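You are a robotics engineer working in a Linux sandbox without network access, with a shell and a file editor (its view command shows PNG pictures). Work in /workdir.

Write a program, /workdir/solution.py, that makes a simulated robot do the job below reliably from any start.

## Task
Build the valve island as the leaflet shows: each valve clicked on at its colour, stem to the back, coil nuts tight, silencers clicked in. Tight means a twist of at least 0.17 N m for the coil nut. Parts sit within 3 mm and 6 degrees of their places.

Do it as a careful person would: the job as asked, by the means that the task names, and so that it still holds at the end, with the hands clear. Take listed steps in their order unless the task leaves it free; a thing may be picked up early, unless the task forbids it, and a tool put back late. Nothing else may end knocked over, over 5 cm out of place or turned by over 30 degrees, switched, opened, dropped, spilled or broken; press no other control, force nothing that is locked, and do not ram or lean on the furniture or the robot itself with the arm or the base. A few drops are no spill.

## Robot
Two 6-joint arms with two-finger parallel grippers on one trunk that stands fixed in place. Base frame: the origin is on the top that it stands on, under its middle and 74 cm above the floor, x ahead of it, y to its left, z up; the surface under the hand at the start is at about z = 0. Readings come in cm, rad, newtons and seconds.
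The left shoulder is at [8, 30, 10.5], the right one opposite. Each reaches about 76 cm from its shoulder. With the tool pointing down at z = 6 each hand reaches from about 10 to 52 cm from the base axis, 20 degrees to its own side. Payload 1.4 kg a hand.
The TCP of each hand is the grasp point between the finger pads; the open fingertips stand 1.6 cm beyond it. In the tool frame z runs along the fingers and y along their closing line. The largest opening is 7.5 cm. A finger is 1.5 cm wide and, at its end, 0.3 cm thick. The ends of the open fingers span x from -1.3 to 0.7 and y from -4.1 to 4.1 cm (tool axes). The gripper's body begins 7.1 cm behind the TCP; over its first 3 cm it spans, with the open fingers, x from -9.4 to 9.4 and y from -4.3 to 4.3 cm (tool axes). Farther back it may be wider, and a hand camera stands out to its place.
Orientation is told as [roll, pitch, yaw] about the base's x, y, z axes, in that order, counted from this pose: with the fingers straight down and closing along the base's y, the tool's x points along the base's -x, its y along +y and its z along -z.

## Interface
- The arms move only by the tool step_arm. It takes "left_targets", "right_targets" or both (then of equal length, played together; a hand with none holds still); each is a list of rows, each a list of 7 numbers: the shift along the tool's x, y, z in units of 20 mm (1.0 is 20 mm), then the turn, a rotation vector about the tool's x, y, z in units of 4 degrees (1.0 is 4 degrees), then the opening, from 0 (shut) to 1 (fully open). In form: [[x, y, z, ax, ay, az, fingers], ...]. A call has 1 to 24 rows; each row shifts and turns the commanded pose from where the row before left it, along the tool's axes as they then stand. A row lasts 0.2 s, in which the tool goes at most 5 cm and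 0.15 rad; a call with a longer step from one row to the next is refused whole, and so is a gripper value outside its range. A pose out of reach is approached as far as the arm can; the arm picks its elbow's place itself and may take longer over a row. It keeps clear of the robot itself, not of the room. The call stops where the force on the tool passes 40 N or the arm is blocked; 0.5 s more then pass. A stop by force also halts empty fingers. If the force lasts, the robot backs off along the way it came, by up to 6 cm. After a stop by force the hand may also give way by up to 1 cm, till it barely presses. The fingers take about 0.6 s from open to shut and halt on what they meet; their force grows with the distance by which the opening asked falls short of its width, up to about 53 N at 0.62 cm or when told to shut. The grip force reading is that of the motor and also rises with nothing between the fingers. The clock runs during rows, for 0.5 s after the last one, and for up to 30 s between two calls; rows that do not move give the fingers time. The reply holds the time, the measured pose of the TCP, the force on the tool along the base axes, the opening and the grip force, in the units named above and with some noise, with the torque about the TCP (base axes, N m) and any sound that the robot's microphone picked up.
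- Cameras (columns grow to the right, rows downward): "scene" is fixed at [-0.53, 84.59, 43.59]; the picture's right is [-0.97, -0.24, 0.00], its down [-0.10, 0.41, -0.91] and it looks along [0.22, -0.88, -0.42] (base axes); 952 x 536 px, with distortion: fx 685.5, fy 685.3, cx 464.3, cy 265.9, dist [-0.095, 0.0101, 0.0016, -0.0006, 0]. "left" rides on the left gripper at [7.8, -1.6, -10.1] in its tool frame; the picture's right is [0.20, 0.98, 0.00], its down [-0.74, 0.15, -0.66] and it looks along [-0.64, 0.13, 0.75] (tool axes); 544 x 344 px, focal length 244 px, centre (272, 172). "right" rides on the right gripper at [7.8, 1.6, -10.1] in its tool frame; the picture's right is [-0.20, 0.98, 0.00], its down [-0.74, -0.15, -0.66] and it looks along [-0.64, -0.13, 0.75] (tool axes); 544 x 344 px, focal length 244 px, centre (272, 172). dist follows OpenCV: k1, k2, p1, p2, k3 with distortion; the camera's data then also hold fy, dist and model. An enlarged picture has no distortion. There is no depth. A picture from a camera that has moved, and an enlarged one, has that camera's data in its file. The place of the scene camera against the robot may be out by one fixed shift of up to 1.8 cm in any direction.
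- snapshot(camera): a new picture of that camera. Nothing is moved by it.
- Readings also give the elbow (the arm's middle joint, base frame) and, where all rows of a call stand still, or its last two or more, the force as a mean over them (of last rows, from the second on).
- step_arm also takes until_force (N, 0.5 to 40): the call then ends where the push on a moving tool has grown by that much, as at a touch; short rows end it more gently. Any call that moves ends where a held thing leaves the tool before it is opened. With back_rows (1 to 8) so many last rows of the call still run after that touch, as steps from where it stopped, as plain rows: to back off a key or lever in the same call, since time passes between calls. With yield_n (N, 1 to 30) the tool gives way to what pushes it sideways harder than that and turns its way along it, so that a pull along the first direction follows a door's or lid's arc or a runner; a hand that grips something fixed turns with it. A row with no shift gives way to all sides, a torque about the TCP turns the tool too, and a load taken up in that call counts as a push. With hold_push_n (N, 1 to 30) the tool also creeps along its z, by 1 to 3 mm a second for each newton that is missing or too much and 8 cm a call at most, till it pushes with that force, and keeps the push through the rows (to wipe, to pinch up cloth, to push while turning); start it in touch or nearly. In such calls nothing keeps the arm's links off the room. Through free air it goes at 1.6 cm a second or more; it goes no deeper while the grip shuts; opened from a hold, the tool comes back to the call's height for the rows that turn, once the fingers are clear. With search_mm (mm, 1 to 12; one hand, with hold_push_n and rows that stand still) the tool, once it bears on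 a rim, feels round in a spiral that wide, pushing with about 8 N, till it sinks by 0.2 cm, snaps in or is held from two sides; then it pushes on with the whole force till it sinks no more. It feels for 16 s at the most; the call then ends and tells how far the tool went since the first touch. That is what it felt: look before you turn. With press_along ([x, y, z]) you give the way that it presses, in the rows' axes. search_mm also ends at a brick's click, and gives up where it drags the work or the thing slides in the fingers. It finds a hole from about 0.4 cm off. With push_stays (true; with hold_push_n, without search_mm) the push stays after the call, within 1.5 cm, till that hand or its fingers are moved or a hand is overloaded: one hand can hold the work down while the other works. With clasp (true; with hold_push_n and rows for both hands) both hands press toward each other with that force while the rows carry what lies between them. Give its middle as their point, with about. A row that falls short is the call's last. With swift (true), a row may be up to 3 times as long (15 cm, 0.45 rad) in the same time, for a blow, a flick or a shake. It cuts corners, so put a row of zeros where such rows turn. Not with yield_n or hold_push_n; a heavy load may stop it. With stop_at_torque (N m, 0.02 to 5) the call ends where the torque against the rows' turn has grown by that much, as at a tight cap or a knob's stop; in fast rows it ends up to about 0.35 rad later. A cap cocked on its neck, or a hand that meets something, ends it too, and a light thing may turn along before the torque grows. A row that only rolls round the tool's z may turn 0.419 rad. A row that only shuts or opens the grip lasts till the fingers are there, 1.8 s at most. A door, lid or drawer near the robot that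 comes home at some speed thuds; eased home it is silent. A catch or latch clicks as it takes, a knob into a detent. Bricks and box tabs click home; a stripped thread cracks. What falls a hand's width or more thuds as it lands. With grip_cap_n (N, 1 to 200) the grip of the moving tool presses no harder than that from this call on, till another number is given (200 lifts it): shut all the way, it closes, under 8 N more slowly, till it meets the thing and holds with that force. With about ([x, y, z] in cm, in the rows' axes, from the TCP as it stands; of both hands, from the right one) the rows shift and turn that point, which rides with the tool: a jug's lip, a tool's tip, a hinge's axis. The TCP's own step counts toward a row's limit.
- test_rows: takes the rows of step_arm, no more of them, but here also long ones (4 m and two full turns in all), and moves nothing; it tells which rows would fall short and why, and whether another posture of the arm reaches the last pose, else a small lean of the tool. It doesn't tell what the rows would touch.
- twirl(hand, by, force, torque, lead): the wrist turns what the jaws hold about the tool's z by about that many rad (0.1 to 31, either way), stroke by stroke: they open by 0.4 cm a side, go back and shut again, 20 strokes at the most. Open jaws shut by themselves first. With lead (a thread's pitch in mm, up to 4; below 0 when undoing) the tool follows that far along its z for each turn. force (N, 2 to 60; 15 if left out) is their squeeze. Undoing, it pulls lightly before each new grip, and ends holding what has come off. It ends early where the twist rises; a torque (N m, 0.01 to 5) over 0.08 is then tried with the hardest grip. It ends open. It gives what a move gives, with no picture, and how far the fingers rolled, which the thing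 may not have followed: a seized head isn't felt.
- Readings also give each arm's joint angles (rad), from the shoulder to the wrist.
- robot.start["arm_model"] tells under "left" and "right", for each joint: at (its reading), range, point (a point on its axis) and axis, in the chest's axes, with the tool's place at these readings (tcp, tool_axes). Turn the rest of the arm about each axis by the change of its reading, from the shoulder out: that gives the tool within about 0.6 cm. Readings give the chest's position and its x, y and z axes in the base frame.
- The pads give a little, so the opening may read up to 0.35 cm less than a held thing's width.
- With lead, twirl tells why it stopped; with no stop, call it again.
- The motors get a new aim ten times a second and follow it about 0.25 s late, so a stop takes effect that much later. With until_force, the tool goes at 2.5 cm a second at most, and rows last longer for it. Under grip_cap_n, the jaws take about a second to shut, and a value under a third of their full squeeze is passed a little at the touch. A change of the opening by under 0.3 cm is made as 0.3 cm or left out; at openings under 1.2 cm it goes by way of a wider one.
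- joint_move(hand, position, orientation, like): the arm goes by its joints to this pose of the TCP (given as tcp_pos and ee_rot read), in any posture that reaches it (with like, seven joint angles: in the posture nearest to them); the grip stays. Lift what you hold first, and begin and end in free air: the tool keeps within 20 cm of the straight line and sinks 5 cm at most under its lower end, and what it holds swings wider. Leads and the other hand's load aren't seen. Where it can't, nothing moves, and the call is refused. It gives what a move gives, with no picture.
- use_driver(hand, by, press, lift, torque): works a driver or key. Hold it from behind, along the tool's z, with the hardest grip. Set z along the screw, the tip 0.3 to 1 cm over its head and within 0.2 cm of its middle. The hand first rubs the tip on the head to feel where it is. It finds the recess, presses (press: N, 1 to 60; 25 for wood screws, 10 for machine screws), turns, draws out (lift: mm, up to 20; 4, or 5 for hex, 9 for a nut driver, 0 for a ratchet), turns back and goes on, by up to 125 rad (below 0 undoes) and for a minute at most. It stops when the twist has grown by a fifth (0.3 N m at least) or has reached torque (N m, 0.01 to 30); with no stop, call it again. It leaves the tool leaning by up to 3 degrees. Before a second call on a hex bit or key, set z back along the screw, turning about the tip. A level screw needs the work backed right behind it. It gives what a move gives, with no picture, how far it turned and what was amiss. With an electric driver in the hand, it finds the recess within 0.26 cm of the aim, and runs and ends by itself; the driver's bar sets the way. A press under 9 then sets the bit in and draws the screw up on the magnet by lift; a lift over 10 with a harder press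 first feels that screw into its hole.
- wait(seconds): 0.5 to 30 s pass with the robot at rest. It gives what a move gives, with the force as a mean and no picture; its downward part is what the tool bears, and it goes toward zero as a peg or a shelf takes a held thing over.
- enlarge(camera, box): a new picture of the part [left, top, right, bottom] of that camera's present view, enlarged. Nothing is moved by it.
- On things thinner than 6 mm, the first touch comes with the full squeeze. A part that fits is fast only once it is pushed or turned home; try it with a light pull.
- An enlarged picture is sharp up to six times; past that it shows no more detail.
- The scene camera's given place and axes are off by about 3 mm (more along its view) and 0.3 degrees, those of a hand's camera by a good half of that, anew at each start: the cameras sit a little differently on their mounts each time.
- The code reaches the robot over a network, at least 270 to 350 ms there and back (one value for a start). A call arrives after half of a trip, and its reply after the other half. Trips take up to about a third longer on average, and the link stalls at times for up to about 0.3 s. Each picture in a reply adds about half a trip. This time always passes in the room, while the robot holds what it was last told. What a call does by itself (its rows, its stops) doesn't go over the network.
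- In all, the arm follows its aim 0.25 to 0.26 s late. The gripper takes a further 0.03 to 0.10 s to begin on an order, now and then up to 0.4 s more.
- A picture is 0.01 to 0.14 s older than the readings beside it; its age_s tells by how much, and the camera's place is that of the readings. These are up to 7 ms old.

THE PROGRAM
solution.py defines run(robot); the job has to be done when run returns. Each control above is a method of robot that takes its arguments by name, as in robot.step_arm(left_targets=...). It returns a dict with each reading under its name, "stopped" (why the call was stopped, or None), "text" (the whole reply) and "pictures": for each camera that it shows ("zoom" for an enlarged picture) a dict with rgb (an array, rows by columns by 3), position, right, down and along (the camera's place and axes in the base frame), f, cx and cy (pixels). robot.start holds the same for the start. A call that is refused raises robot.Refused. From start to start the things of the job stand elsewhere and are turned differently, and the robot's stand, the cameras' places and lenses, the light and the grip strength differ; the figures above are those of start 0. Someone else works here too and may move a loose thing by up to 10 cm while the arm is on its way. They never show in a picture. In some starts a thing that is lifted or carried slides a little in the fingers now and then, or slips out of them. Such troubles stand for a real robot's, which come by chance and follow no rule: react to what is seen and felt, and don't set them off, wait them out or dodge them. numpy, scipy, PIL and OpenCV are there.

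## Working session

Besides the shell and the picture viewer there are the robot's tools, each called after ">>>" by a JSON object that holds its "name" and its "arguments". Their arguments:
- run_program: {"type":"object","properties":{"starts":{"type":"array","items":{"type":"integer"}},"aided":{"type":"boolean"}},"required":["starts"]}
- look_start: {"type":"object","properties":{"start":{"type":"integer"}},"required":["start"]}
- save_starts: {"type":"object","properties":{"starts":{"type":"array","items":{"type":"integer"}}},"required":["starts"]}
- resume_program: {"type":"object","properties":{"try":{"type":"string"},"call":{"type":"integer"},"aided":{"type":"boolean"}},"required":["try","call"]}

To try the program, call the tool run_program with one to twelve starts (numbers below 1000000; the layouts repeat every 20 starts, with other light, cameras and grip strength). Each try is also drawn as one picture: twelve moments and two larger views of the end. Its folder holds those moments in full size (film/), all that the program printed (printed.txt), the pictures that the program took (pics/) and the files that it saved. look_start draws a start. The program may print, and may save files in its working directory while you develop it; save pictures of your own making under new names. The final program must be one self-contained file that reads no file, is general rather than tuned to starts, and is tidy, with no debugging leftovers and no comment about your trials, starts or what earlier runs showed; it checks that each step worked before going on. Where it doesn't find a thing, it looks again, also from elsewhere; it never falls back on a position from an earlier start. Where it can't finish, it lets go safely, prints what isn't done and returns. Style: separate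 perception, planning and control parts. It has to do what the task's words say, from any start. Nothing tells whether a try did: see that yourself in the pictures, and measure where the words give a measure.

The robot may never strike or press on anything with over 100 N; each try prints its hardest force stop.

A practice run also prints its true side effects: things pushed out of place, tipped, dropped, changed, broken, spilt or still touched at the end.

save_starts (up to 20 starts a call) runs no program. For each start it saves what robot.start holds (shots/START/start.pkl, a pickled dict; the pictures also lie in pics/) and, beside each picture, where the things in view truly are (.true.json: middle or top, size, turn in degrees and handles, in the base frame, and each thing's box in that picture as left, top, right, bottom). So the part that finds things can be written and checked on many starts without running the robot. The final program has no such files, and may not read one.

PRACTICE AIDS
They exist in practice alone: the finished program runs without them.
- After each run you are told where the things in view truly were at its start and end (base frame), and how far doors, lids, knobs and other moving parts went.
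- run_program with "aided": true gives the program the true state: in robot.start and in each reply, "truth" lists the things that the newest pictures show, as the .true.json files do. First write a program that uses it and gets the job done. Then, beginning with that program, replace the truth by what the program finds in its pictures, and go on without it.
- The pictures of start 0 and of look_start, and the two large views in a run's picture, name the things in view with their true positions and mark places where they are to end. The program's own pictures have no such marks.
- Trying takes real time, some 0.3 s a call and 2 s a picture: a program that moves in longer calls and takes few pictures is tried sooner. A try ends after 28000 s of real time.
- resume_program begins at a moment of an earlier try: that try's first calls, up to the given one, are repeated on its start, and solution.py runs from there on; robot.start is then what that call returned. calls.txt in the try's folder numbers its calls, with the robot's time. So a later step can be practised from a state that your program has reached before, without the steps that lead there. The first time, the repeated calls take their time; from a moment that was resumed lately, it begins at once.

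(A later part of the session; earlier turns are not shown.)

```bash
cd /workdir; cat src/c_vision.py; cat src/d_detect.py
```

```text
# ======================================================================================
# Perception: pictures, colours, and fitting a model to a picture
# ======================================================================================

MAT_TINT = np.exp([-0.30, 0.0, -0.12])


def ramp(value, zero, one):
    return np.clip((value - zero) / (one - zero), 0, 1)


class Colours:
    """How well colours, scaled so that the mat has brightness 1, agree with each material."""

    VIVID, PALE = (0.1, 0.4), (0.08, 0.18)
    HUES = {"red": (1, 12, VIVID), "orange": (37, 5, VIVID), "brass": (50, 13, VIVID), "yellow": (47, 8, VIVID),
            "blue": (214, 16, VIVID), "mat": (153, 18, PALE)}

    def __init__(self, rgb):
        hsv = cv2.cvtColor(np.ascontiguousarray(rgb, np.float32), cv2.COLOR_RGB2HSV)
        self.hue, self.value = hsv[..., 0], hsv[..., 2]
        self.chroma = hsv[..., 1] * self.value / (self.value + 0.06)

    def _tinted(self, hue, width, chroma):
        return ramp(np.abs((self.hue - hue + 180) % 360 - 180), 2 * width, width) * ramp(self.chroma, *chroma)

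    def like(self, material):
        if material == "yellow":
            washed_out = self._tinted(57, 13, (0.1, 0.27)) * ramp(self.value, 1.15, 1.4)
            return np.maximum(self._tinted(*self.HUES[material]), washed_out)
        if material in self.HUES:
            return self._tinted(*self.HUES[material])
        if material == "polished brass":
            return np.maximum(self.like("brass"), self.like("glare"))
        if material == "sinter":
            return np.maximum(self.like("orange"), self.like("brass") * ramp(self.value, 1.1, 0.8))
        if material == "glare":
            return ramp(self.value, 1.3, 1.6) * ramp(self.chroma, 0.4, 0.3)
        if material == "hole":
            return ramp(self.value, 1.2, 0.7)
        if material in ("black", "finger"):
            return ramp(self.value, 1.1, 0.55) * ramp(self.chroma * self.value, 0.2, 0.09)
        if material == "sheen":
            return np.maximum(self.like("black"), ramp(self.value, 1.9, 1.4) * ramp(self.chroma, 0.22, 0.15))
        if material == "knurl":
            return np.maximum(ramp(np.abs(self.hue - 65), 50, 30), ramp(self.value, 0.5, 0.25))
        if material == "steel":
            return 1 - 0.6 * self.like("mat")
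        if material in ("deck", "white"):
            return ramp(self.value, 0.45, 0.8) * ramp(self.chroma, 0.22, 0.12)
        return np.ones_like(self.value)


class View:
    """A picture with its lens; the camera's pose is kept apart from it."""

    def __init__(self, picture, balance=None):
        self.f, self.centre = picture["f"], np.array([picture["cx"], picture["cy"]])
        rgb = picture["rgb"].astype(np.float32)
        overexposed = (rgb[..., 0] > 248) & (rgb[..., 2] < 0.7 * rgb[..., 1])
        rgb[overexposed, 0] = np.maximum(rgb[overexposed, 0], rgb[overexposed, 1] / 0.87)
        self.size = np.array(rgb.shape[1::-1])
        self.balance = self._mat_colour(rgb, balance)
        self.rgb = rgb / self.balance

    @staticmethod
    def _mat_colour(rgb, fallback):
        pixels = rgb[::4, ::4].reshape(-1, 3)
        red, green, blue = np.log(pixels + 1).T
        mat = pixels[(np.abs(green - red - 0.34) < 0.16) & (np.abs(green - blue - 0.11) < 0.14) & (pixels[:, 1] > 40)]
        if len(mat) < 0.04 * len(pixels):
            return np.full(3, 115, np.float32) if fallback is None else fallback
        tint = np.median(mat / mat[:, 1:2], axis=0) / MAT_TINT
        return (tint * np.percentile(mat[:, 1], 65)).astype(np.float32)

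    def project(self, points):
        return self.centre + self.f * points[..., :2] / np.maximum(points[..., 2:], 1e-3)

    def rays(self, pixels):
        rays = np.c_[(np.atleast_2d(pixels) - self.centre) / self.f, np.ones(len(np.atleast_2d(pixels)))]
        return rays / np.linalg.norm(rays, axis=1, keepdims=True)

    def inside(self, pixels, margin=0):
        return ((pixels > margin) & (pixels < self.size - margin)).all(-1)

    def sample(self, pixels, image=None):
        grid = (pixels - 0.5).astype(np.float32)
        return cv2.remap(self.rgb if image is None else image, grid[..., 0], grid[..., 1],
                         cv2.INTER_LINEAR, borderMode=cv2.BORDER_REPLICATE)


class Edges:
    """A model's edges in one view, and how well the picture supports them at each sideways offset."""

    SIDE = 2

    def __init__(self, view, camera, shape, pose, scene, search, count):
        self.view, self.camera = view, camera
        self._choose(shape, pose, [(shape, pose)] + list(scene), count)
        if len(self.points):
            self._measure(int(np.clip(search, 3, 40)))

    def _choose(self, shape, pose, bodies, count):
        view, local = self.view, inverse(self.camera) @ pose
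        eye = inverse(local)[:3, 3]
        spacing = 5 * np.linalg.norm(eye - shape.middle) / view.f
        parts = [(*s.outline(eye, spacing), s.weight) for s in shape.visible if s.weight]
        points, tangents = np.vstack([p[0] for p in parts]), np.vstack([p[1] for p in parts])
        weights = np.concatenate([np.full(len(p[0]), p[2]) for p in parts])
        seen = moved(local, points)
        pixels = view.project(seen)
        along = view.project(seen + 0.01 * tangents @ local[:3, :3].T) - pixels
        normals = along[:, ::-1] * (1, -1) / (np.linalg.norm(along, axis=1, keepdims=True) + 1e-9)
        aslant = np.linalg.norm(np.cross(tangents @ local[:3, :3].T, seen), axis=1) / np.linalg.norm(seen, axis=1)
        keep = np.flatnonzero(view.inside(pixels, 4) & (seen[:, 2] > 2))
        if len(keep) > 3 * count:
            keep = keep[np.linspace(0, len(keep) - 1, 3 * count).astype(int)]
        points, weights, seen, pixels, normals = (a[keep] for a in (points, weights, seen, pixels, normals))
        distance, slack = np.linalg.norm(seen, axis=1), 0.7 / np.maximum(aslant[keep], 0.4)
        gap = np.maximum(1.5, 0.06 * view.f / distance)[:, None] * normals
        probes = np.vstack([pixels + k * gap for k in (-1, 1, -2.5, 2.5)])
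        depth, what = cast(bodies, self.camera[:3, 3], view.rays(probes) @ self.camera[:3, :3].T)
        depth, what = depth.reshape(4, -1) - distance, what.reshape(4, -1, 3)
        own = what[..., 0] == 0
        hidden = np.where(own, depth < -slack, depth < -0.25)
        touching = own[:2] & (np.abs(depth[:2]) < slack)
        good = touching.any(0) & ~hidden[:2].any(0) & ~(hidden[2:] & ~own[2:]).any(0) & (what[0] != what[1]).any(1)
        good = np.flatnonzero(good)
        sides = np.c_[materials(bodies, what[0, good]), materials(bodies, what[1, good])]
        faint = np.isin(sides, ("mirror", "mat")).all(1)
        keep, sides = good[~faint], sides[~faint]
        self.points, self.pixels, self.normals, self.sides = points[keep], pixels[keep], normals[keep], sides
        self.weights = weights[keep] * np.where(sides[:, 0] == sides[:, 1], 0.5, 1.0)

    def _measure(self, search):
        self.search, k = search, self.SIDE
        offsets = np.arange(-search - k, search + k + 1)
        line = self.pixels[:, None] + offsets[:, None] * self.normals[:, None]
        along = self.normals[:, None, ::-1] * (1, -1)
        rgb = np.mean([self.view.sample(line + t * along) for t in (-1.5, 0, 1.5)], axis=0)
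        step = rgb[:, k + 1:1 - k] - rgb[:, k - 1:-1 - k]
        grey = step.mean(2, keepdims=True)
        change = np.sqrt(grey[..., 0] ** 2 + 2 * ((step - grey) ** 2).sum(2))
        contrast = change / (rgb[:, k:-k].mean(2) + 0.4)
        colours = Colours(rgb)
        first, second = np.ones((2, *rgb.shape[:2]), np.float32)
        for material in np.unique(self.sides):
            like = colours.like(material)
            for side, store in enumerate((first, second)):
                rows = self.sides[:, side] == material
                store[rows] = like[rows]
        right_way = (0.1 + 0.9 * first[:, :-2 * k]) * (0.1 + 0.9 * second[:, 2 * k:])
        wrong_way = (0.1 + 0.9 * first[:, 2 * k:]) * (0.1 + 0.9 * second[:, :-2 * k])
        agreement = np.sqrt(right_way) * np.minimum(1, right_way / wrong_way)
        before, here, after = change[:, :-2], change[:, 1:-1], change[:, 2:]
        peak = np.pad((here >= before) & (here > after), ((0, 0), (1, 1)))
        fraction = np.pad(0.5 * (after - before) / (2 * here - before - after + 1e-9), ((0, 0), (1, 1)))
        self.offsets = np.arange(-search, search + 1) + np.where(peak, fraction, 0)
        strength = contrast ** 2 / (contrast ** 2 + 0.07 ** 2)
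        self.scores = peak * agreement * strength * self.view.inside(line[:, k:-k], 2)

    def linearised(self, pose):
        """Each edge point's sideways offset at a pose, and its change with a small step of the pose."""
        local = inverse(self.camera) @ pose
        seen = moved(local, self.points)
        slope = np.c_[self.normals, -(self.normals * seen[:, :2]).sum(1) / seen[:, 2]] * self.view.f / seen[:, 2:]
        slope = slope @ local[:3, :3]
        offsets = ((self.view.project(seen) - self.pixels) * self.normals).sum(1)
        return offsets, np.c_[slope, np.cross(self.points, slope)]

    def support(self, offsets, blur):
        """Summed support of rows of offsets."""
        smooth = cv2.GaussianBlur(self.scores.astype(np.float32), (2 * int(3 * blur) + 1, 1), blur,
                                  borderType=cv2.BORDER_CONSTANT)
        smooth = np.pad(np.minimum(smooth * blur * 2.5, 1), ((0, 0), (1, 1))) * self.weights[:, None]
        index = np.clip(np.rint(offsets).astype(np.int32) + self.search + 1, 0, 2 * self.search + 2)
        return smooth[np.arange(len(smooth)), index].sum(-1)

    def nearest(self, offsets, blur):
        """The best picture edge near each offset: the way to it and its worth."""
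        miss = self.offsets - offsets[:, None]
        worth = self.scores * np.exp(-0.5 * (miss / blur) ** 2)
        rows, best = np.arange(len(worth)), worth.argmax(1)
        return miss[rows, best], worth[rows, best]


class Fit:
    """A fitted pose, the covariance of a small step from it, and the share of its edges that were found."""

    def __init__(self, pose, covariance, quality=0.0, count=0, edges=None):
        self.pose, self.covariance, self.quality, self.count, self.edges = pose, covariance, quality, count, edges
        self.area, self.share = 0.0, 0.0


def best_step(edges, pose, covariance, random):
    """Searches the likely steps from a pose for the one that the picture supports best."""
    offsets, slope = edges.linearised(pose)
    information = np.linalg.inv(covariance)
    reach = np.sqrt(np.mean(np.sum(slope @ covariance * slope, axis=1)))
    steps = random.multivariate_normal(np.zeros(6), covariance, 1200, method="cholesky")
    steps[0] = 0
    blur = max(1.0, reach / 3)
    while True:
        worth = edges.support(offsets + steps @ slope.T, blur) - 0.004 * edges.weights.sum() * np.sum(
            steps @ information * steps, axis=1)
        elite = steps[np.argsort(-worth)[:12]]
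        if blur <= 1.0:
            return elite[0]
        local = np.linalg.inv(information + slope.T @ slope / (len(slope) * 0.4 * blur ** 2))
        steps = np.repeat(elite, 40, axis=0) + random.multivariate_normal(np.zeros(6), local, 480, method="cholesky")
        steps[::40] = elite
        blur = max(1.0, blur / 1.5)


def fit_model(view, camera, shape, expected, covariance, scene, count=300):
    """Fits a shape's pose to a view, given where it is expected and the other bodies in the scene."""
    random = np.random.default_rng(0)
    information = np.linalg.inv(covariance)
    pose, open_range = expected, covariance
    result = Fit(expected, covariance)
    for attempt in range(3):
        local = inverse(camera) @ pose
        pixel = np.linalg.norm(moved(local, shape.middle)) / view.f
        reach = math.sqrt(open_range.diagonal()[:3].max() + open_range.diagonal()[3:].max() * shape.reach ** 2) / pixel
        edges = Edges(view, camera, shape, pose, scene, 2.2 * reach + 3, count)
        if len(edges.points) < 12:
            return result
        before = pose
        if attempt < 2:
            pose = pose @ from_step(best_step(edges, pose, open_range, random))
        for blur in (2.0, 1.5, 1.2, 1.0, 1.0):
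            offsets, slope = edges.linearised(pose)
            miss, worth = edges.nearest(offsets, blur)
            weight = worth * edges.weights / (0.6 ** 2 + (0.015 / pixel) ** 2) / max(1, len(miss) / 40)
            normal = information + slope.T @ (slope * weight[:, None])
            pull = slope.T @ (weight * miss) + information @ to_step(inverse(pose) @ expected)
            pose = pose @ from_step(np.linalg.solve(normal, pull))
        offsets, slope = edges.linearised(pose)
        worth = edges.nearest(offsets, max(1.2, 0.04 / pixel))[1]
        result = Fit(pose, np.linalg.inv(normal), worth @ edges.weights / edges.weights.sum(), len(worth), edges)
        change = np.abs(offsets - edges.linearised(before)[0]).mean()
        if change < 1.0:
            break
        open_range = np.linalg.inv(information + slope.T @ slope / (len(slope) * (0.3 * change + 1) ** 2))
    return result


# ======================================================================================
# Perception: finding things in one picture
# ======================================================================================

FIELD_LOW, FIELD_HIGH = np.array([-6.0, -62.0]), np.array([66.0, 70.0])
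UNTELLING = ("none", "any", "mirror")


class Shot:
    """A picture from a hand's camera, with the arm's posture and opening when it was taken."""

    def __init__(self, picture, hand, width, calibration, balance=None):
        self.hand, self.width, self.calibration = hand, width, calibration
        self.view = View(picture, balance)
        self.q = calibration.chains[hand].backward(read_camera(picture) @ inverse(calibration.mounts[hand]))
        self.colours = Colours(cv2.GaussianBlur(self.view.rgb, (0, 0), max(0.6, self.view.f / 400)))
        self.sighted = None

    @property
    def camera(self):
        """The camera's true pose: by the manifold where that was sighted, else by the calibration."""
        if self.sighted is None:
            return self.calibration.camera(self.hand, self.q)
        return self.calibration.manifold() @ inverse(self.sighted)

    @property
    def tool(self):
        return self.camera @ inverse(self.calibration.mount(self.hand))

    def correct(self, shift):
        """Takes the camera to be elsewhere, by a shift, than was thought."""
        self.sighted = inverse(shifted(self.camera, shift)) @ self.calibration.manifold()

    def hand_bodies(self):
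        return hand_bodies(self.tool, self.width)

    def pixels(self, points):
        return self.view.project(moved(inverse(self.camera), points))

    def rays(self, pixels):
        return self.view.rays(pixels) @ self.camera[:3, :3].T

    def on_level(self, pixels, height):
        rays, eye = self.rays(pixels), self.camera[:3, 3]
        return eye + rays * (height - eye[2]) / np.minimum(rays[:, 2:], -1e-3)

    def sees(self, points, bodies=()):
        """Which points lie in the picture, hidden neither by the hand nor by other bodies."""
        offsets = np.atleast_2d(points) - self.camera[:3, 3]
        distance = np.linalg.norm(offsets, axis=1)
        depth = cast(self.hand_bodies() + list(bodies), self.camera[:3, 3], offsets / distance[:, None])[0]
        return self.view.inside(self.pixels(np.atleast_2d(points)), 2) & (depth > distance - 0.2)

    def covered(self, bodies, margin=1, but=()):
        """A mask of the pixels that bodies cover, but for their faces of some materials."""
        columns, rows = np.meshgrid(*(np.arange(2, n, 4) for n in self.view.size))
        what = cast(bodies, self.camera[:3, 3], self.rays(np.c_[columns.ravel(), rows.ravel()]))[1]
        mask = ~np.isin(materials(bodies, what), ("none", *but)).reshape(rows.shape)
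        mask = cv2.dilate(mask.astype(np.uint8), np.ones((2 * margin + 1,) * 2))
        return cv2.resize(mask, tuple(self.view.size.tolist()), interpolation=cv2.INTER_NEAREST) > 0


def round_kernel(size):
    return cv2.getStructuringElement(cv2.MORPH_ELLIPSE, (size, size))


def patches(shot, colour, hidden, height=1.5, narrowest=1.5, largest=45):
    """The middles of the patches of a colour, as places at a height above the table."""
    grid = np.stack(np.meshgrid(*(np.arange(a, b, 0.2) for a, b in zip(FIELD_LOW, FIELD_HIGH)), indexing="ij"), -1)
    pixels = shot.pixels(np.dstack([grid, np.full(grid.shape[:2], height)]))
    like = shot.view.sample(pixels, (shot.colours.like(colour) * ~hidden).astype(np.float32))
    mask = ((like > 0.4) & shot.view.inside(pixels)).astype(np.uint8)
    if narrowest:
        mask = cv2.morphologyEx(mask, cv2.MORPH_CLOSE, round_kernel(7))
        mask = cv2.morphologyEx(mask, cv2.MORPH_OPEN, round_kernel(int(narrowest / 0.2)))
    _, _, stats, middles = cv2.connectedComponentsWithStats(mask)
    return [np.r_[FIELD_LOW + 0.2 * middle[::-1], height]
            for area, middle in zip(stats[1:, cv2.CC_STAT_AREA] * 0.04, middles[1:]) if 0.4 < area < largest]


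def manifold_guesses(shot):
    """Poses and colour orders of the manifold, from pairs of coloured tabs that have the mat before them."""
    hidden, mat = shot.covered(shot.hand_bodies(), 0), shot.colours.like("mat").astype(np.float32)
    tabs = {c: [p for p in patches(shot, c, hidden, DECK - 0.2, 0, 9)
                if shot.view.sample(shot.pixels(p - np.outer((1.5, 2, 3), X))[None], mat).max() > 0.5] for c in COLOURS}
    for order in itertools.permutations(COLOURS):
        for i, j in itertools.combinations(range(3), 2):
            for first, second in itertools.product(tabs[order[i]], tabs[order[j]]):
                row = first - second
                if abs(np.linalg.norm(row) / (STATIONS[i] - STATIONS[j]) - 1) < 0.17 and row[1] > 2 * abs(row[0]):
                    R = about(2, math.atan2(-row[0], row[1]))
                    middle = (first + second) * (0.5, 0.5, 0) + R @ (3.4, -(STATIONS[i] + STATIONS[j]) / 2, 0)
                    yield frame(middle, R), order


class Window:
    """A coarse grid of pixels round a place, on which the colours of a shape at rest are tried."""

    STEP, SLIDE = 0.25, 8

    def __init__(self, shot, place, reach, others):
        self.shot, self.eye = shot, shot.camera[:3, 3]
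        local = moved(inverse(shot.camera), place)
        self.spacing = self.STEP * shot.view.f / local[2]
        half = int(reach * np.linalg.norm(local) / local[2] / self.STEP) + 1 + self.SLIDE
        steps = np.arange(-half, half + 1) * self.spacing
        self.middle = shot.pixels(place)
        self.grid = self.middle + np.stack(np.meshgrid(steps, steps), -1)
        rays = shot.rays(self.grid.reshape(-1, 2))
        open_view = cast(others, self.eye, rays)[0] > np.linalg.norm(local) - 0.5
        self.open = open_view.reshape(self.grid.shape[:2]) & shot.view.inside(self.grid)
        self.colours = Colours(shot.view.sample(self.grid, cv2.blur(shot.view.rgb, (max(1, int(self.spacing)),) * 2)))
        self.inner = rays.reshape(*self.grid.shape[:2], 3)[self.SLIDE:-self.SLIDE, self.SLIDE:-self.SLIDE]
        self.gains = {}

    def best_place(self, shape, pose, pivot):
        """Slides a pose to where its colours fit best. Returns the area that they gain, and the pose."""
        what = cast([(shape, pose)], self.eye, self.inner.reshape(-1, 3))[1]
        faces = materials([(shape, pose)], what).reshape(self.inner.shape[:2])
        score = np.zeros((2 * self.SLIDE + 1,) * 2, np.float32)
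        for material in set(np.unique(faces)) - set(UNTELLING):
            if material not in self.gains:
                gain = self.colours.like(material) - (0.7 if material in ("steel", "knurl") else 0.45)
                self.gains[material] = (gain * self.open).astype(np.float32)
            score += cv2.matchTemplate(self.gains[material], (faces == material).astype(np.float32), cv2.TM_CCORR)
        row, column = np.unravel_index(score.argmax(), score.shape)
        point = moved(pose, pivot)
        pixel = self.shot.pixels(point) + (np.array([column, row]) - self.SLIDE) * self.spacing
        return score.max() * self.STEP ** 2, shifted(pose, self.shot.on_level(pixel, point[2])[0] - point)


def resting_guesses(shot, kind, place, ways, others):
    """Of the ways of resting (number, level) near a place, the few poses whose colours agree best with the picture."""
    reach = np.linalg.norm(kind.shape.corners - kind.body, axis=1).max()
    pixel, tried = shot.pixels(place), []
    windows = {level: Window(shot, shot.on_level(pixel, max(place[2], level + 0.6))[0], reach, others)
               for _, level in ways}
    for number, level in ways:
        (rest, period), window = kind.rests[number], windows[level]
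        spot = shot.on_level(pixel, level + moved(rest, kind.body)[2])[0]
        for yaw in np.arange(0, max(period - 0.01, 0.01), 18 * DEG):
            pose = frame((spot[0], spot[1], level), about(2, yaw)) @ rest
            tried.append((*window.best_place(kind.shape, pose, kind.body), (number, level), yaw, period + 1e-6))
    tried.sort(key=lambda t: -t[0])
    chosen = []
    for gain, pose, way, yaw, period in tried:
        apart = [abs((yaw - y + period / 2) % period - period / 2) for _, w, y in chosen if w == way]
        if gain > max(0.5, (0.8 if apart else 0.6) * tried[0][0]) and min(apart, default=HALF) > 25 * DEG:
            chosen.append((pose, way, yaw))
    return [(pose, way[0]) for pose, way, _ in chosen[:4]]


def resting_doubt(pose, shift, yaw, height=0.05, tilt=0.4 * DEG):
    """Covariance of a small step of a thing that may slide and turn on what carries it."""
    turn = adjoint(frame(R=pose[:3, :3].T))
    return turn @ spread((shift, shift, height), (tilt, tilt, yaw)) @ turn.T


def colour_agreement(shot, shape, pose, others):
    """The share of a shape's picture that has the right colours, its area in pixels, and the share that is in sight."""
    corners = shot.pixels(moved(pose, shape.corners))
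    grid = np.stack(np.meshgrid(*np.linspace(corners.min(0), corners.max(0), 28).T), -1)
    rays, eye = shot.rays(grid.reshape(-1, 2)), shot.camera[:3, 3]
    depth, what = cast([(shape, pose)], eye, rays)
    faces = materials([(shape, pose)], what)
    telling = ~np.isin(faces, UNTELLING)
    in_sight = telling & (depth < cast(others, eye, rays)[0] + 0.05) & shot.view.inside(grid).ravel()
    colours = Colours(shot.view.sample(grid))
    agreeing = sum(colours.like(m).ravel()[in_sight & (faces == m)].sum() for m in np.unique(faces[in_sight]))
    area = agreeing * np.prod(grid[1, 1] - grid[0, 0])
    return agreeing / (in_sight.sum() + 1e-9), area, in_sight.sum() / (telling.sum() + 1e-9)


def fit_part(shot, shape, pose, covariance, others):
    """Fits a part by its edges. The fit's quality also counts colours; its share tells how much was in sight."""
    fit = fit_model(shot.view, shot.camera, shape, pose, covariance, others, count=150)
    agreement, fit.area, fit.share = colour_agreement(shot, shape, fit.pose, others)
    fit.quality = math.sqrt(fit.quality) * agreement
    return fit


def fit_leaning(shot, kind, pose, others):
    """Fits a part that may have come to rest aslant, against something else."""
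    pivot = moved(pose, kind.body)
    starts = [frame(pivot, rotation(22 * DEG * axis)) @ frame(-pivot) @ pose for axis in (0 * X, X, -X, Y, -Y)]
    return max((fit_part(shot, kind.shape, start, resting_doubt(start, 0.4, 7 * DEG, 0.35, 9 * DEG), others)
                for start in starts), key=lambda fit: fit.quality)


def face_picture(shot, pose, across, up, others):
    """Grey values on a grid over a coil's -x face, its height in pixels (zero if hidden), and how squarely it shows."""
    across, up = np.broadcast_arrays(across, up)
    points = moved(pose, COIL.body + np.stack([np.full(up.shape, -1.41), -across, up], -1))
    facing = -pose[:3, 0] @ unit(shot.camera[:3, 3] - points.mean((0, 1)))
    shows = facing > 0.15 and shot.sees(points.reshape(-1, 3)[::up.size // 50 + 1], others).mean() > 0.9
    height = np.linalg.norm(np.ptp(shot.pixels(moved(pose, [(-1.41, 0, 0), (-1.41, 0, COIL_HEIGHT)])), axis=0))
    return shot.view.sample(shot.pixels(points)).mean(2) + 0.03, height * shows, ramp(facing, 0.15, 0.35)


def label_evidence(shot, pose, others):
    """Above zero if a coil's -x face shows the light label, the more so with its text upright; else below zero."""
    rows = np.c_[[-1.05, -0.9, -0.25, 0, 0.25, 0.9, 1.05]]
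    grey, height, square = face_picture(shot, pose, np.linspace(-0.9, 0.9, 13), rows, others)
    light = np.clip((np.percentile(grey[2:5], 70) / np.median(grey[[0, 1, 5, 6]]) - 1.4) / 0.3, -1, 2)
    upright = 0.0
    if light > 0.5 and height > 25:
        text = cv2.putText(np.zeros((30, 80), np.float32), "24 V", (2, 26), cv2.FONT_HERSHEY_SIMPLEX, 0.98, 1, 3)
        text = cv2.GaussianBlur(text, (0, 0), 2)
        grey = face_picture(shot, pose, np.linspace(-1, 1, 80), np.c_[np.linspace(0.37, -0.37, 30)], others)[0]
        upright = np.subtract(*(np.corrcoef(-grey.ravel(), way.ravel())[0, 1] for way in (text, text[::-1, ::-1])))
    return square * (ramp(height, 5, 21) * light + ramp(height, 25, 50) * np.clip(3 * upright, -1, 1))


def hole_evidence(shot, pose, others):
    """Above zero if a coil's -x face shows the mouth of its hole, below zero if that face is plain."""
    ring = np.outer((0.15, 0.3, 0.45, 0.9, 1.1), np.exp(1j * np.linspace(0, FULL, 16, endpoint=False)))
    grey, height, square = face_picture(shot, pose, ring.real, ring.imag, others)
    darkest, lightest = np.percentile(grey[:3], (15, 85)) / np.median(grey[3:])
    return square * ramp(height, 12, 30) * np.clip((0.85 - darkest) / 0.1, -1.5, 1.5 if lightest < 1.5 else 0)


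def coil_evidence(shot, pose, others, upset):
    """How much a picture speaks for each of the turns of a cube being the one to a coil's true pose."""
    if not upset:
        return np.array([label_evidence(shot, pose @ turn, others) for turn in CUBE[:4]] + [-9.0] * 20)
    ends = [frame(COIL.body) @ turned(Y * angle) @ frame(-COIL.body) for angle in (QUARTER, -QUARTER)]
    return np.array([label_evidence(shot, T, others) + sum(hole_evidence(shot, T @ end, others) for end in ends)
                     for T in pose @ CUBE])


def lens_of(picture):
    return {"size": np.array(picture["rgb"].shape[1::-1]), "centre": (picture["cx"], picture["cy"]), "f": picture["f"]}


def zoom_box(lens, points):
    """The part of a picture, of the picture's own shape, that holds points given in the camera's frame."""
    size = lens["size"]
    pixels = np.clip(lens["centre"] + lens["f"] * points[:, :2] / np.maximum(points[:, 2:], 1), 0, size)
    extent = np.rint(size * np.clip((np.ptp(pixels, axis=0) / size).max(), 0.25, 1))
    corner = np.rint(np.clip((pixels.min(0) + pixels.max(0) - extent) / 2, 0, size - extent))
    return np.r_[corner, corner + extent].astype(int).tolist()
```

```bash
cd /workdir; cat src/f_kinematics.py; cat src/h_control.py; grep -n "def plan_upright" -A32 src/g_planning.py; cat dev/build.sh dev/sum.sh
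```

```text
# ======================================================================================
# Kinematics of the arms, and their calibration against the manifold
# ======================================================================================

HANDS = ("left", "right")
TOOL_DOWN = np.diag([-1.0, 1.0, -1.0])
STIFFNESS = np.array([80.0, 80.0, 80.0, 10.0, 10.0, 10.0])
WRIST_STOP, STRETCHED = math.pi / 2, 0.55


def about(axis, angles):
    """Rotations about one of the three axes, for an array of angles."""
    i, j = (axis + 1) % 3, (axis + 2) % 3
    R = np.zeros((*np.shape(angles), 3, 3))
    R[..., axis, axis] = 1
    R[..., i, i] = R[..., j, j] = np.cos(angles)
    R[..., j, i] = np.sin(angles)
    R[..., i, j] = -R[..., j, i]
    return R


def read_pose(reply, hand):
    roll, pitch, yaw = reply[hand + "_ee_rot"]
    return frame(reply[hand + "_tcp_pos"], about(2, yaw) @ about(1, pitch) @ about(0, roll) @ TOOL_DOWN)


def read_camera(picture):
    u, _, v = np.linalg.svd(np.c_[picture["right"], picture["down"], picture["along"]])
    return frame(picture["position"], u @ v)


class Chain:
    """An arm with a waist, three pitch joints and a wrist whose two axes meet. Works on arrays of postures."""

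    def __init__(self, model, chest):
        used = [i for i, (low, high) in enumerate(model["range"]) if high > low]
        at, points, axes, self.limits = (np.array(model[k], float)[used] for k in ("at", "point", "axis", "range"))
        self.signs = np.sign([axes[0, 2], 1, 1, 1, axes[4, 0], axes[5, 2]])
        self.base = (points[0] + chest) * (1, 1, 0)
        wrist = points[5] + axes[5] * ((points[4] - points[5]) @ axes[5])
        upper, fore = points[2] - points[1], points[3] - points[2]
        self.shoulder = np.array([np.hypot(*(points[1] - points[0])[:2]), points[1, 2] + chest[2]])
        self.lengths = [np.linalg.norm(link) for link in (upper, fore, wrist - points[3])]
        self.crook = angle_between(upper, fore) - at[2]
        self.tool = np.array(model["tool_axes"]) @ (model["tcp"] - wrist)
        self.barred = []

    def joints(self, q):
        """Where the shoulder, the elbow, the forearm's end and the wrist are."""
        slopes = np.cumsum(q[..., 1:4], axis=-1) + (0, self.crook, 0)
        links = np.stack([np.sin(slopes), np.cos(slopes)], axis=-1) * np.array(self.lengths)[:, None]
        planar = self.shoulder + np.cumsum(np.concatenate([0 * links[..., :1, :], links], axis=-2), axis=-2)
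        waist, out, up = self.signs[0] * q[..., :1], planar[..., 0], planar[..., 1]
        return self.base + np.stack([out * np.cos(waist), out * np.sin(waist), up], -1)

    def wrist_axes(self, q):
        return about(2, self.signs[0] * q[..., 0]) @ about(1, q[..., 1:4].sum(-1) - math.pi)

    def forward(self, q):
        T = np.zeros((*q.shape[:-1], 4, 4))
        T[..., :3, :3] = (self.wrist_axes(q) @ about(0, self.signs[4] * (q[..., 4] - math.pi / 2))
                          @ about(2, self.signs[5] * q[..., 5]) @ TOOL_DOWN)
        T[..., :3, 3] = self.joints(q)[..., 3, :] + T[..., :3, :3] @ self.tool
        T[..., 3, 3] = 1
        return T

    def backward(self, T):
        """The postures for tool poses, whatever the joints' limits."""
        wrist = T[..., :3, 3] - T[..., :3, :3] @ self.tool - self.base
        waist = np.arctan2(wrist[..., 1], wrist[..., 0])
        R = about(2, -waist) @ T[..., :3, :3] @ TOOL_DOWN
        pitch = np.arctan2(R[..., 0, 2], R[..., 2, 2]) + math.pi
        lean, roll = -np.arcsin(np.clip(R[..., 1, 2], -1, 1)), np.arctan2(R[..., 1, 0], R[..., 1, 1])
        upper, fore, drop = self.lengths
        out = np.hypot(wrist[..., 0], wrist[..., 1]) - drop * np.sin(pitch) - self.shoulder[0]
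        up = wrist[..., 2] - drop * np.cos(pitch) - self.shoulder[1]
        bend = np.arccos(np.clip((out ** 2 + up ** 2 - upper ** 2 - fore ** 2) / (2 * upper * fore), -1, 1))
        shoulder = np.arctan2(out, up) - np.arctan2(fore * np.sin(bend), upper + fore * np.cos(bend))
        elbow = bend - self.crook
        return self.signs * np.stack([waist, shoulder, elbow, pitch - shoulder - elbow, lean, roll], -1) + (
            0, 0, 0, 0, math.pi / 2, 0)

    def slope(self, q, point):
        """How a point of the tool moves with each joint."""
        poses = self.forward(q + 1e-5 * np.eye(7, 6))
        places = poses[:, :3, :3] @ point + poses[:, :3, 3]
        return (places[:6] - places[6]) / 1e-5

    def wind_up(self, q, force, point):
        """How far the joints' aims must lead for the tool to press with a force (N) at a point of its own."""
        return self.slope(q, point) @ force / 100 / STIFFNESS


class Calibration:
    """Where the tools and their cameras truly are for given readings; learnt from sights of the fingers and manifold.

    The state holds the manifold's place and turn, then for each arm six joint offsets, a shift and
    a small step of the camera on its mount.
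    """

    RESIDUE = spread(0.09, 0.35 * DEG)

    def __init__(self, start):
        self.chains = {h: Chain(start["arm_model"][h], np.array(start["chest position"])) for h in HANDS}
        self.mounts = {h: inverse(read_pose(start, h)) @ read_camera(start["pictures"][h]) for h in HANDS}
        self.rest = {h: self.chains[h].backward(read_pose(start, h)) for h in HANDS}
        arm = np.r_[np.array([1, 1, 1.5, 3.5, 3, 1.5]) * DEG, [0.35] * 3, [0.13, 0.13, 0.3], [0.2 * DEG] * 3]
        self.state, self.covariance = np.zeros(33), np.diag(np.r_[30, 30, 0.3, arm, arm] ** 2)

    def _terms(self, hand, state=None):
        terms = (self.state if state is None else state)[3 + 15 * HANDS.index(hand):][:15]
        rest = self.chains[hand].forward(self.rest[hand] + np.outer((0, 1), terms[:6]))[:, :3, 3]
        return terms[:6], terms[6:9] + rest[0] - rest[1], terms[9:]

    def manifold(self, state=None):
        x, y, turn = (self.state if state is None else state)[:3]
        return frame((x, y, 0), about(2, turn))

    def tool(self, hand, q, state=None):
        offsets, shift, _ = self._terms(hand, state)
        T = self.chains[hand].forward(q + offsets)
        T[..., :3, 3] += shift
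        return T

    def mount(self, hand, state=None):
        return self.mounts[hand] @ from_step(self._terms(hand, state)[2])

    def camera(self, hand, q, state=None):
        return self.tool(hand, q, state) @ self.mount(hand, state)

    def posture(self, hand, T):
        """The readings at which the tool truly is at the given poses."""
        offsets, shift, _ = self._terms(hand)
        T = np.array(T)
        T[..., :3, 3] -= shift
        return self.chains[hand].backward(T) - offsets

    def play(self, hand, q):
        """How much farther the elbow can stretch, and the wrist pitch down, by their readings and by their true angles.

        The two differ the more, the more the arm is stretched.
        """
        chain, (offsets, shift, _) = self.chains[hand], self._terms(hand)
        upper, fore = np.moveaxis(np.diff(chain.joints(q)[..., :3, :], axis=-2) @ shift, -1, 0)
        span = chain.lengths[0] * chain.lengths[1] * np.sin(np.maximum(q[..., 2] + chain.crook, 0.1))
        elbow, wrist = q[..., 2] + offsets[2] - (upper + fore) / span, q[..., 3] + offsets[3] + upper / span
        return (np.minimum(q[..., 2], elbow + 0.1) - STRETCHED,
                np.minimum(chain.limits[3, 1] - q[..., 3], WRIST_STOP - wrist))

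    def margin(self, hand, q):
        """How far postures are from the nearest limit of a joint, or from a stretched elbow."""
        low, high = self.chains[hand].limits.T
        return np.min([np.minimum(q - low, high - q).min(-1), *self.play(hand, q)], axis=0)

    def leaning_posture(self, hand, T):
        """As posture; but where the wrist cannot pitch down so far, the tool leans outward as little as it must."""
        chain, T = self.chains[hand], np.array(T)
        for _ in range(5):
            q = self.posture(hand, T)
            excess, waist = np.maximum(0, 0.035 - self.play(hand, q)[1]), chain.signs[0] * q[..., 0]
            T[..., :3, :3] = about(2, waist) @ about(1, -0.6 * excess) @ about(2, -waist) @ T[..., :3, :3]
        return q

    def _linearised(self, predict, state):
        """The pose that is predicted from a state, and its small step for a change of that state."""
        poses = [predict(x) for x in state + 1e-5 * np.eye(34, 33, -1)]
        return poses[0], np.array([to_step(inverse(poses[0]) @ T) for T in poses[1:]]).T / 1e-5

    def _update(self, predict, seen, noise):
        """Takes in a pose that was seen, given how it is predicted from a state."""
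        state = self.state
        for _ in range(3):
            expected, slope = self._linearised(predict, state)
            gain = self.covariance @ slope.T @ np.linalg.inv(slope @ self.covariance @ slope.T + noise)
            state = self.state + gain @ (to_step(inverse(expected) @ seen) + slope @ (state - self.state))
        covariance = self.covariance - gain @ slope @ self.covariance
        self.state, self.covariance = state, (covariance + covariance.T) / 2

    def _manifold_sight(self, hand, q):
        """How the manifold's pose in a camera is predicted from a state, and the noise of that model."""
        lever = adjoint(inverse(self.manifold()) @ self.tool(hand, q))
        return lambda x: inverse(self.camera(hand, q, x)) @ self.manifold(x), lever @ self.RESIDUE @ lever.T

    def doubt(self, hand, q):
        """Covariance of a small step of the manifold, as that camera would see it."""
        predict, noise = self._manifold_sight(hand, q)
        slope = self._linearised(predict, self.state)[1]
        return slope @ self.covariance @ slope.T + noise

    def learn(self, hand, q, seen, covariance):
        """Takes in the manifold's pose as one camera saw it."""
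        predict, noise = self._manifold_sight(hand, q)
        self._update(predict, seen, noise + covariance)

    def learn_mount(self, hand, seen, covariance):
        """Takes in the tool's pose as its own camera saw it."""
        self._update(lambda x: inverse(self.mount(hand, x)), seen, covariance)

    def blend(self, hand, q, seen, covariance):
        """The likeliest pose of the manifold in the camera, from a sight of it and from the model."""
        predict, noise = self._manifold_sight(hand, q)
        expected = predict(self.state)
        return expected @ from_step(noise @ np.linalg.solve(noise + covariance, to_step(inverse(expected) @ seen)))


# ======================================================================================
# Control: moving an arm whose joints are soft and have friction
# ======================================================================================

LET_GO = 1.5
ROW_UNITS, ROW_GRAIN = np.repeat([2.0, 4 * DEG], 3), 0.005


class Trouble(Exception):
    """A step did not go as planned."""


class Barred(Trouble):
    """A move was not begun, as there is no room for it."""


class Friction:
    """How far each joint's aim leads it at rest: a bias, plus a band in the direction that it last moved."""

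    BANDS = np.array([0.005, 0.016, 0.017, 0.018, 0.011, 0.013])

    def __init__(self):
        self.state = np.c_[np.zeros(6), self.BANDS]
        self.covariance = np.array([np.diag([0.3 * b, 0.3 * b]) ** 2 for b in self.BANDS])

    def lead(self, sides):
        return self.state[:, 0] + sides * self.state[:, 1]

    def side(self, lead):
        return np.clip((lead - self.state[:, 0]) / self.state[:, 1], -1, 1)

    def learn(self, lead, sides, sliding, travel):
        for j, band in enumerate(self.BANDS):
            change = min(travel, 0.5) + 0.01
            P = self.covariance[j] + change * np.diag([0.4 * band, 0.2 * band]) ** 2
            row = np.array([1, sides[j]])
            miss = lead[j] - row @ self.state[j]
            if abs(sides[j]) == 1 and (sliding[j] or miss * sides[j] > 0):
                gain = P @ row / (row @ P @ row + 0.0007 ** 2)
                self.state[j] += gain * miss
                P = P - np.outer(gain, row @ P)
            self.state[j] = np.clip(self.state[j], (-3 * band, 0.4 * band), (3 * band, 2 * band))
            self.covariance[j] = P


class Arm:
    """One arm. Postures are readings of the joints; poses are true poses, as far as they are known."""

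    def __init__(self, robot, hand, calibration):
        self.robot, self.hand, self.calibration = robot, hand, calibration
        self.chain, self.friction = calibration.chains[hand], Friction()
        self.opening, self.clicked, self.in_step = FULL_OPENING, False, False
        self.aim, self.trim = read_pose(robot.start, hand), np.eye(4)
        self._read(robot.start)

    def _read(self, reply):
        self.reply = reply
        self.q = self.chain.backward(read_pose(reply, self.hand))
        self.width, self.twist = reply[self.hand + "_width"], reply[self.hand + "_torque"][2]
        self.clicked = self.clicked or "snap" in reply["text"] or "click" in reply["text"]

    @property
    def pose(self):
        return self.trim @ self.calibration.tool(self.hand, self.q)

    def posture(self, T):
        return self.calibration.leaning_posture(self.hand, inverse(self.trim) @ T)

    def trim_by(self, shot):
        """Takes the tool's pose from a shot, for as long as the hand stays near."""
        self.trim = shot.tool @ inverse(self.calibration.tool(self.hand, shot.q))

    def _rows(self, aims, opening):
        """The rows from the commanded pose through others, rounded as the robot rounds them; and where they end."""
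        aim, rows = self.aim, []
        for T in aims:
            row = np.rint(to_step(inverse(aim) @ T) / ROW_UNITS / ROW_GRAIN) * ROW_GRAIN
            aim = aim @ from_step(row * ROW_UNITS)
            rows.append([*row.tolist(), opening / FULL_OPENING])
        return {self.hand + "_targets": rows}, aim

    def _play(self, aims, **options):
        """Plays commanded poses, one row each."""
        for first in range(0, len(aims), 24):
            rows, end = self._rows(aims[first:first + 24], self.opening)
            reply = self.robot.step_arm(**rows, **options)
            self._read(reply)
            self.aim = end
            if reply["stopped"] or "out of reach" in reply["text"]:
                self.aim, self.in_step = self.chain.forward(self.q), False
                if "would meet" in reply["text"]:
                    self.chain.barred.append(self.q)
                raise Trouble("the %s arm was stopped: %s" % (self.hand, reply["stopped"] or "out of reach"))

    def _test(self, aims):
        """Asks whether commanded poses keep clear of the robot, also once a grip is opened; notes any that does not."""
        aims = aims[::-1][::len(aims) // 24 + 1][::-1]
        rows, _ = self._rows(aims, self.opening or min(FULL_OPENING, self.width + LET_GO))
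        short = re.search(r"row (\d+): the arm would meet", self.robot.test_rows(**rows)["text"])
        if short:
            self.chain.barred.append(self.chain.backward(aims[int(short[1]) - 1]))
            raise Barred("the %s arm would meet the robot" % self.hand)

    def get_in_step(self):
        """Makes the commanded pose known, as it is not at first or after a stop. The hand must be in free air."""
        if not self.in_step:
            hand, reply, aim = self.hand, self.reply, read_pose(self.reply, self.hand)
            try:
                self._read(self.robot.joint_move(hand=hand, position=reply[hand + "_tcp_pos"],
                                                 orientation=reply[hand + "_ee_rot"],
                                                 like=reply[hand + "_joint angles"]))
            except self.robot.Refused:
                return
            self.aim, self.in_step = aim, True

    def _aims(self, postures):
        """Commanded poses for joint aims, with no step longer than a row may be."""
        aims, (low, high) = [self.aim], self.chain.limits.T
        for T in self.chain.forward(np.clip(postures, low + 0.003, high - 0.003)):
            distance, angle = separation(aims[-1], T)
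            count = int(max(distance / 4.6, angle / 0.14)) + 1
            aims += [between(aims[-1], T, k / count) for k in range(1, count + 1)]
        return aims[1:]

    def follow(self, path, speed, rest=0, free=True, test=False):
        """Goes through postures at a speed in cm a row, with the aims leading by the joints' friction.

        Rest counts still rows at the end; free tells that the hand touches nothing; test has the way tried first.
        """
        start, lead = self.q, self.chain.backward(self.aim) - self.q
        path = eased(self.chain, np.vstack([start, path]), speed)
        sides, anchor, aims = 0.7 * self.friction.side(lead), start, []
        for q in path:
            moving = np.abs(q - anchor) > 0.0006
            sides, anchor = np.where(moving, np.sign(q - anchor), sides), np.where(moving, q, anchor)
            aims.append(q + self.friction.lead(sides))
        aims = self._aims(np.array(aims))
        if test:
            self._test(aims)
        self._play(aims + aims[-1:] * rest)
        if free and self.in_step:
            travel = np.abs(np.diff(np.vstack([start, path]), axis=0)).sum(0)
            sliding = ((self.q - start) * sides > 0.001) | (travel > 0.1)
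            self.friction.learn(self.chain.backward(self.aim) - self.q, sides, sliding, travel.max())

    def line(self, T, speed=1.5, **options):
        """Goes straight to a pose."""
        start = self.pose
        self.follow(self.posture([between(start, T, s) for s in np.linspace(0, 1, 7)[1:]]), speed, **options)

    def hop(self, shift):
        """Goes a short way in a single row, which can lead out of a posture that the robot does not allow."""
        aims = [shifted(self.aim, shift)] * 2
        self._test(aims)
        self._play(aims)

    def settle(self, T, within, tries, vertical=0.3, worst=0.45):
        """Works the tool to a pose that is near, in pulses that just overcome the joints' friction.

        A miss in height counts by the share that vertical gives; one beyond the worst is trouble.
        """
        friction = copy.deepcopy(self.friction)
        for pulses_left in range(tries, -1, -1):
            start, error, way = self.q, self.posture(T) - self.q, T[:3, 3] - self.pose[:3, 3]
            miss = np.linalg.norm(way * (1, 1, vertical))
            if not pulses_left or miss < within and np.abs(error[3:]).max() < 0.012:
                break
            slope = self.chain.slope(start, np.zeros(3))
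            error[3:] *= np.abs(error[3:]) > 0.008
            error[:3] = np.linalg.solve(slope[:3].T, way - error[3:] @ slope[3:])
            error[:3] *= np.abs(error[:3]) * np.linalg.norm(slope[:3], axis=1) > 0.02
            sides = np.sign(error)
            pulse = [0.7 * error + self.friction.lead(sides)] * 3 + [error + self.friction.lead(0)]
            aims = self._aims(start + np.array(pulse))
            self._play(aims)
            self.friction.learn(self.chain.backward(aims[-2]) - self.q, sides, (self.q - start) * sides > 0.001, 0.03)
        if miss > within: log("    unsettled", way, tries, self.q)  #dev
        if np.linalg.norm(way) > 0.3:
            self.friction = friction
        if miss > worst:
            self.friction, self.in_step = Friction(), False
            raise Trouble("the %s hand does not get to its place" % self.hand)

    def press(self, T, force, point):
        """Aims at a pose, and beyond it so far that a point of the tool presses with a force."""
        q = self.posture(T)
        push = self.chain.wind_up(q, force, point)
        aim = q + push + self.friction.lead(np.clip(push / 0.005, -1, 1))
        aims = self._aims(np.linspace(self.chain.backward(self.aim), aim, 5)[1:])
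        self._play(aims + aims[-1:])

    def relax(self):
        """Lets the joints' aims rest where the joints are."""
        aims = np.linspace(self.chain.backward(self.aim), self.q + self.friction.lead(0), 4)[1:]
        self._play(self._aims(aims))

    def fingers(self, opening, force=None):
        self.opening = float(np.clip(opening, 0, FULL_OPENING))
        options = {} if force is None else {"grip_cap_n": force}
        self._play([self.aim] * 2, **options)


def eased(chain, path, speed):
    """Postures along a path, one a row, that start and end gently."""
    share = np.linspace(0, len(path) - 1, 8 * len(path))
    fine = np.array([np.interp(share, np.arange(len(path)), column) for column in path.T]).T
    steps = np.maximum(np.linalg.norm(np.diff(chain.forward(fine)[:, :3, 3], axis=0), axis=1),
                       25 * np.linalg.norm(np.diff(fine, axis=0), axis=1))
    along = np.r_[0, np.cumsum(steps + 1e-9)]
    count = int(along[-1] / speed) + min(4, 1 + int(2 * along[-1] / speed))
    pace = np.minimum(np.minimum(np.arange(count) + 1.5, count - np.arange(count)), 4)
    marks = np.cumsum(pace) / pace.sum() * along[-1]
    return np.array([np.interp(marks, along, column) for column in fine.T]).T
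427:def plan_upright(scene, part, tip, opening, yaw_step, turn):
428-    """The hand and tool pose that best bring the fingertips to a height on a seated part; also if that is turned."""
429-    seat, choices = seat_pose(scene, part.kind, part.seat), []
430-    tools, starts = (upright_tools(seat, tip, np.arange(0, FULL, yaw_step) + yaw) for yaw in (0, turn))
431-    for hand in HANDS:
432-        room = Room(scene, hand, dict.fromkeys(HANDS, PARKED), part)
433-        postures = [scene.calibration.leaning_posture(hand, T) for T in (tools, starts)]
434-        clear = np.minimum(*(room.clearance(q, opening) for q in postures))
435-        worth = np.minimum(room.joint_margin(tools, 5), 0.25) + 0.3 * np.minimum(clear, 0.8) - 0.03 * tools[:, 0, 0]
436-        usable = turnable(scene, hand, tools) & turnable(scene, hand, starts) & (clear > 0.07)
437-        choices += [(w, hand, T) for w, T in zip(worth[usable], tools[usable])]
438-    return max(choices, key=lambda choice: choice[0], default=(0, None, None))[1:]
439-
440-
441-def search_places(scene, near):
442-    """Where to look for a missing part, each with the search's centre: round its last place, then everywhere."""
443-    around = [] if near is None else [(near * (1, 1, 0) + 9 * way, near) for way in (0 * X, Y, -Y, X, -X)]
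444-    return around + [(moved(scene.manifold, (x, y, 0)), None) for y in (0, 20, -20, 33, -33) for x in (15, -7)]
445-
446-
447-def manifold_views(scene, hand):
448-    """Postures high over the manifold, much like those in which the hand will work on it; or facing it from afar."""
449-    chain, side = scene.calibration.chains[hand], 1 if hand == "left" else -1
450-    tools = [scene.manifold @ frame((x, side * y, 15), about(2, side * yaw) @ TOOL_DOWN)
451-             for x, y, yaw in ((-2, 9, 0.5), (-2, 0, 0), (-3, -6, -0.5))]
452-    views = [q for q in chain.backward(np.array(tools)) if scene.calibration.margin(hand, q) > 0.02]
453-    x, y, _ = scene.manifold[:3, 3] - chain.base
454-    if math.hypot(x, y) > 35:
455-        waist = chain.signs[0] * math.atan2(y, x)
456-        views += [np.array([waist + 0.2 * turn, 0.3, 1.4, 1.3, 1.57, turn]) for turn in (0, 0.3, 0.6)]
457-    return views[:3]
#!/bin/bash
# build.sh: final program.  build.sh extra...: development program with logging and extras
cd /workdir
if [ $# -eq 0 ]; then cat src/[a-z]_*.py | grep -v '#dev$' > solution.py; else cat src/[a-z]_*.py "$@" > solution.py; fi
python -m py_compile solution.py
#!/bin/bash
# sum.sh run : troubles of each start
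for d in /workdir/runs/$1*; do echo "== $(basename $d): $(tail -1 $d/printed.txt | cut -c1-200) | $(grep END $d/log.txt | cut -c1-60)"; grep -E "TROUBLE|STOPPED|thud|TEXT.*reach" $d/log.txt | grep -v "every row" | cut -c1-170 | head -${2:-12}; done
```

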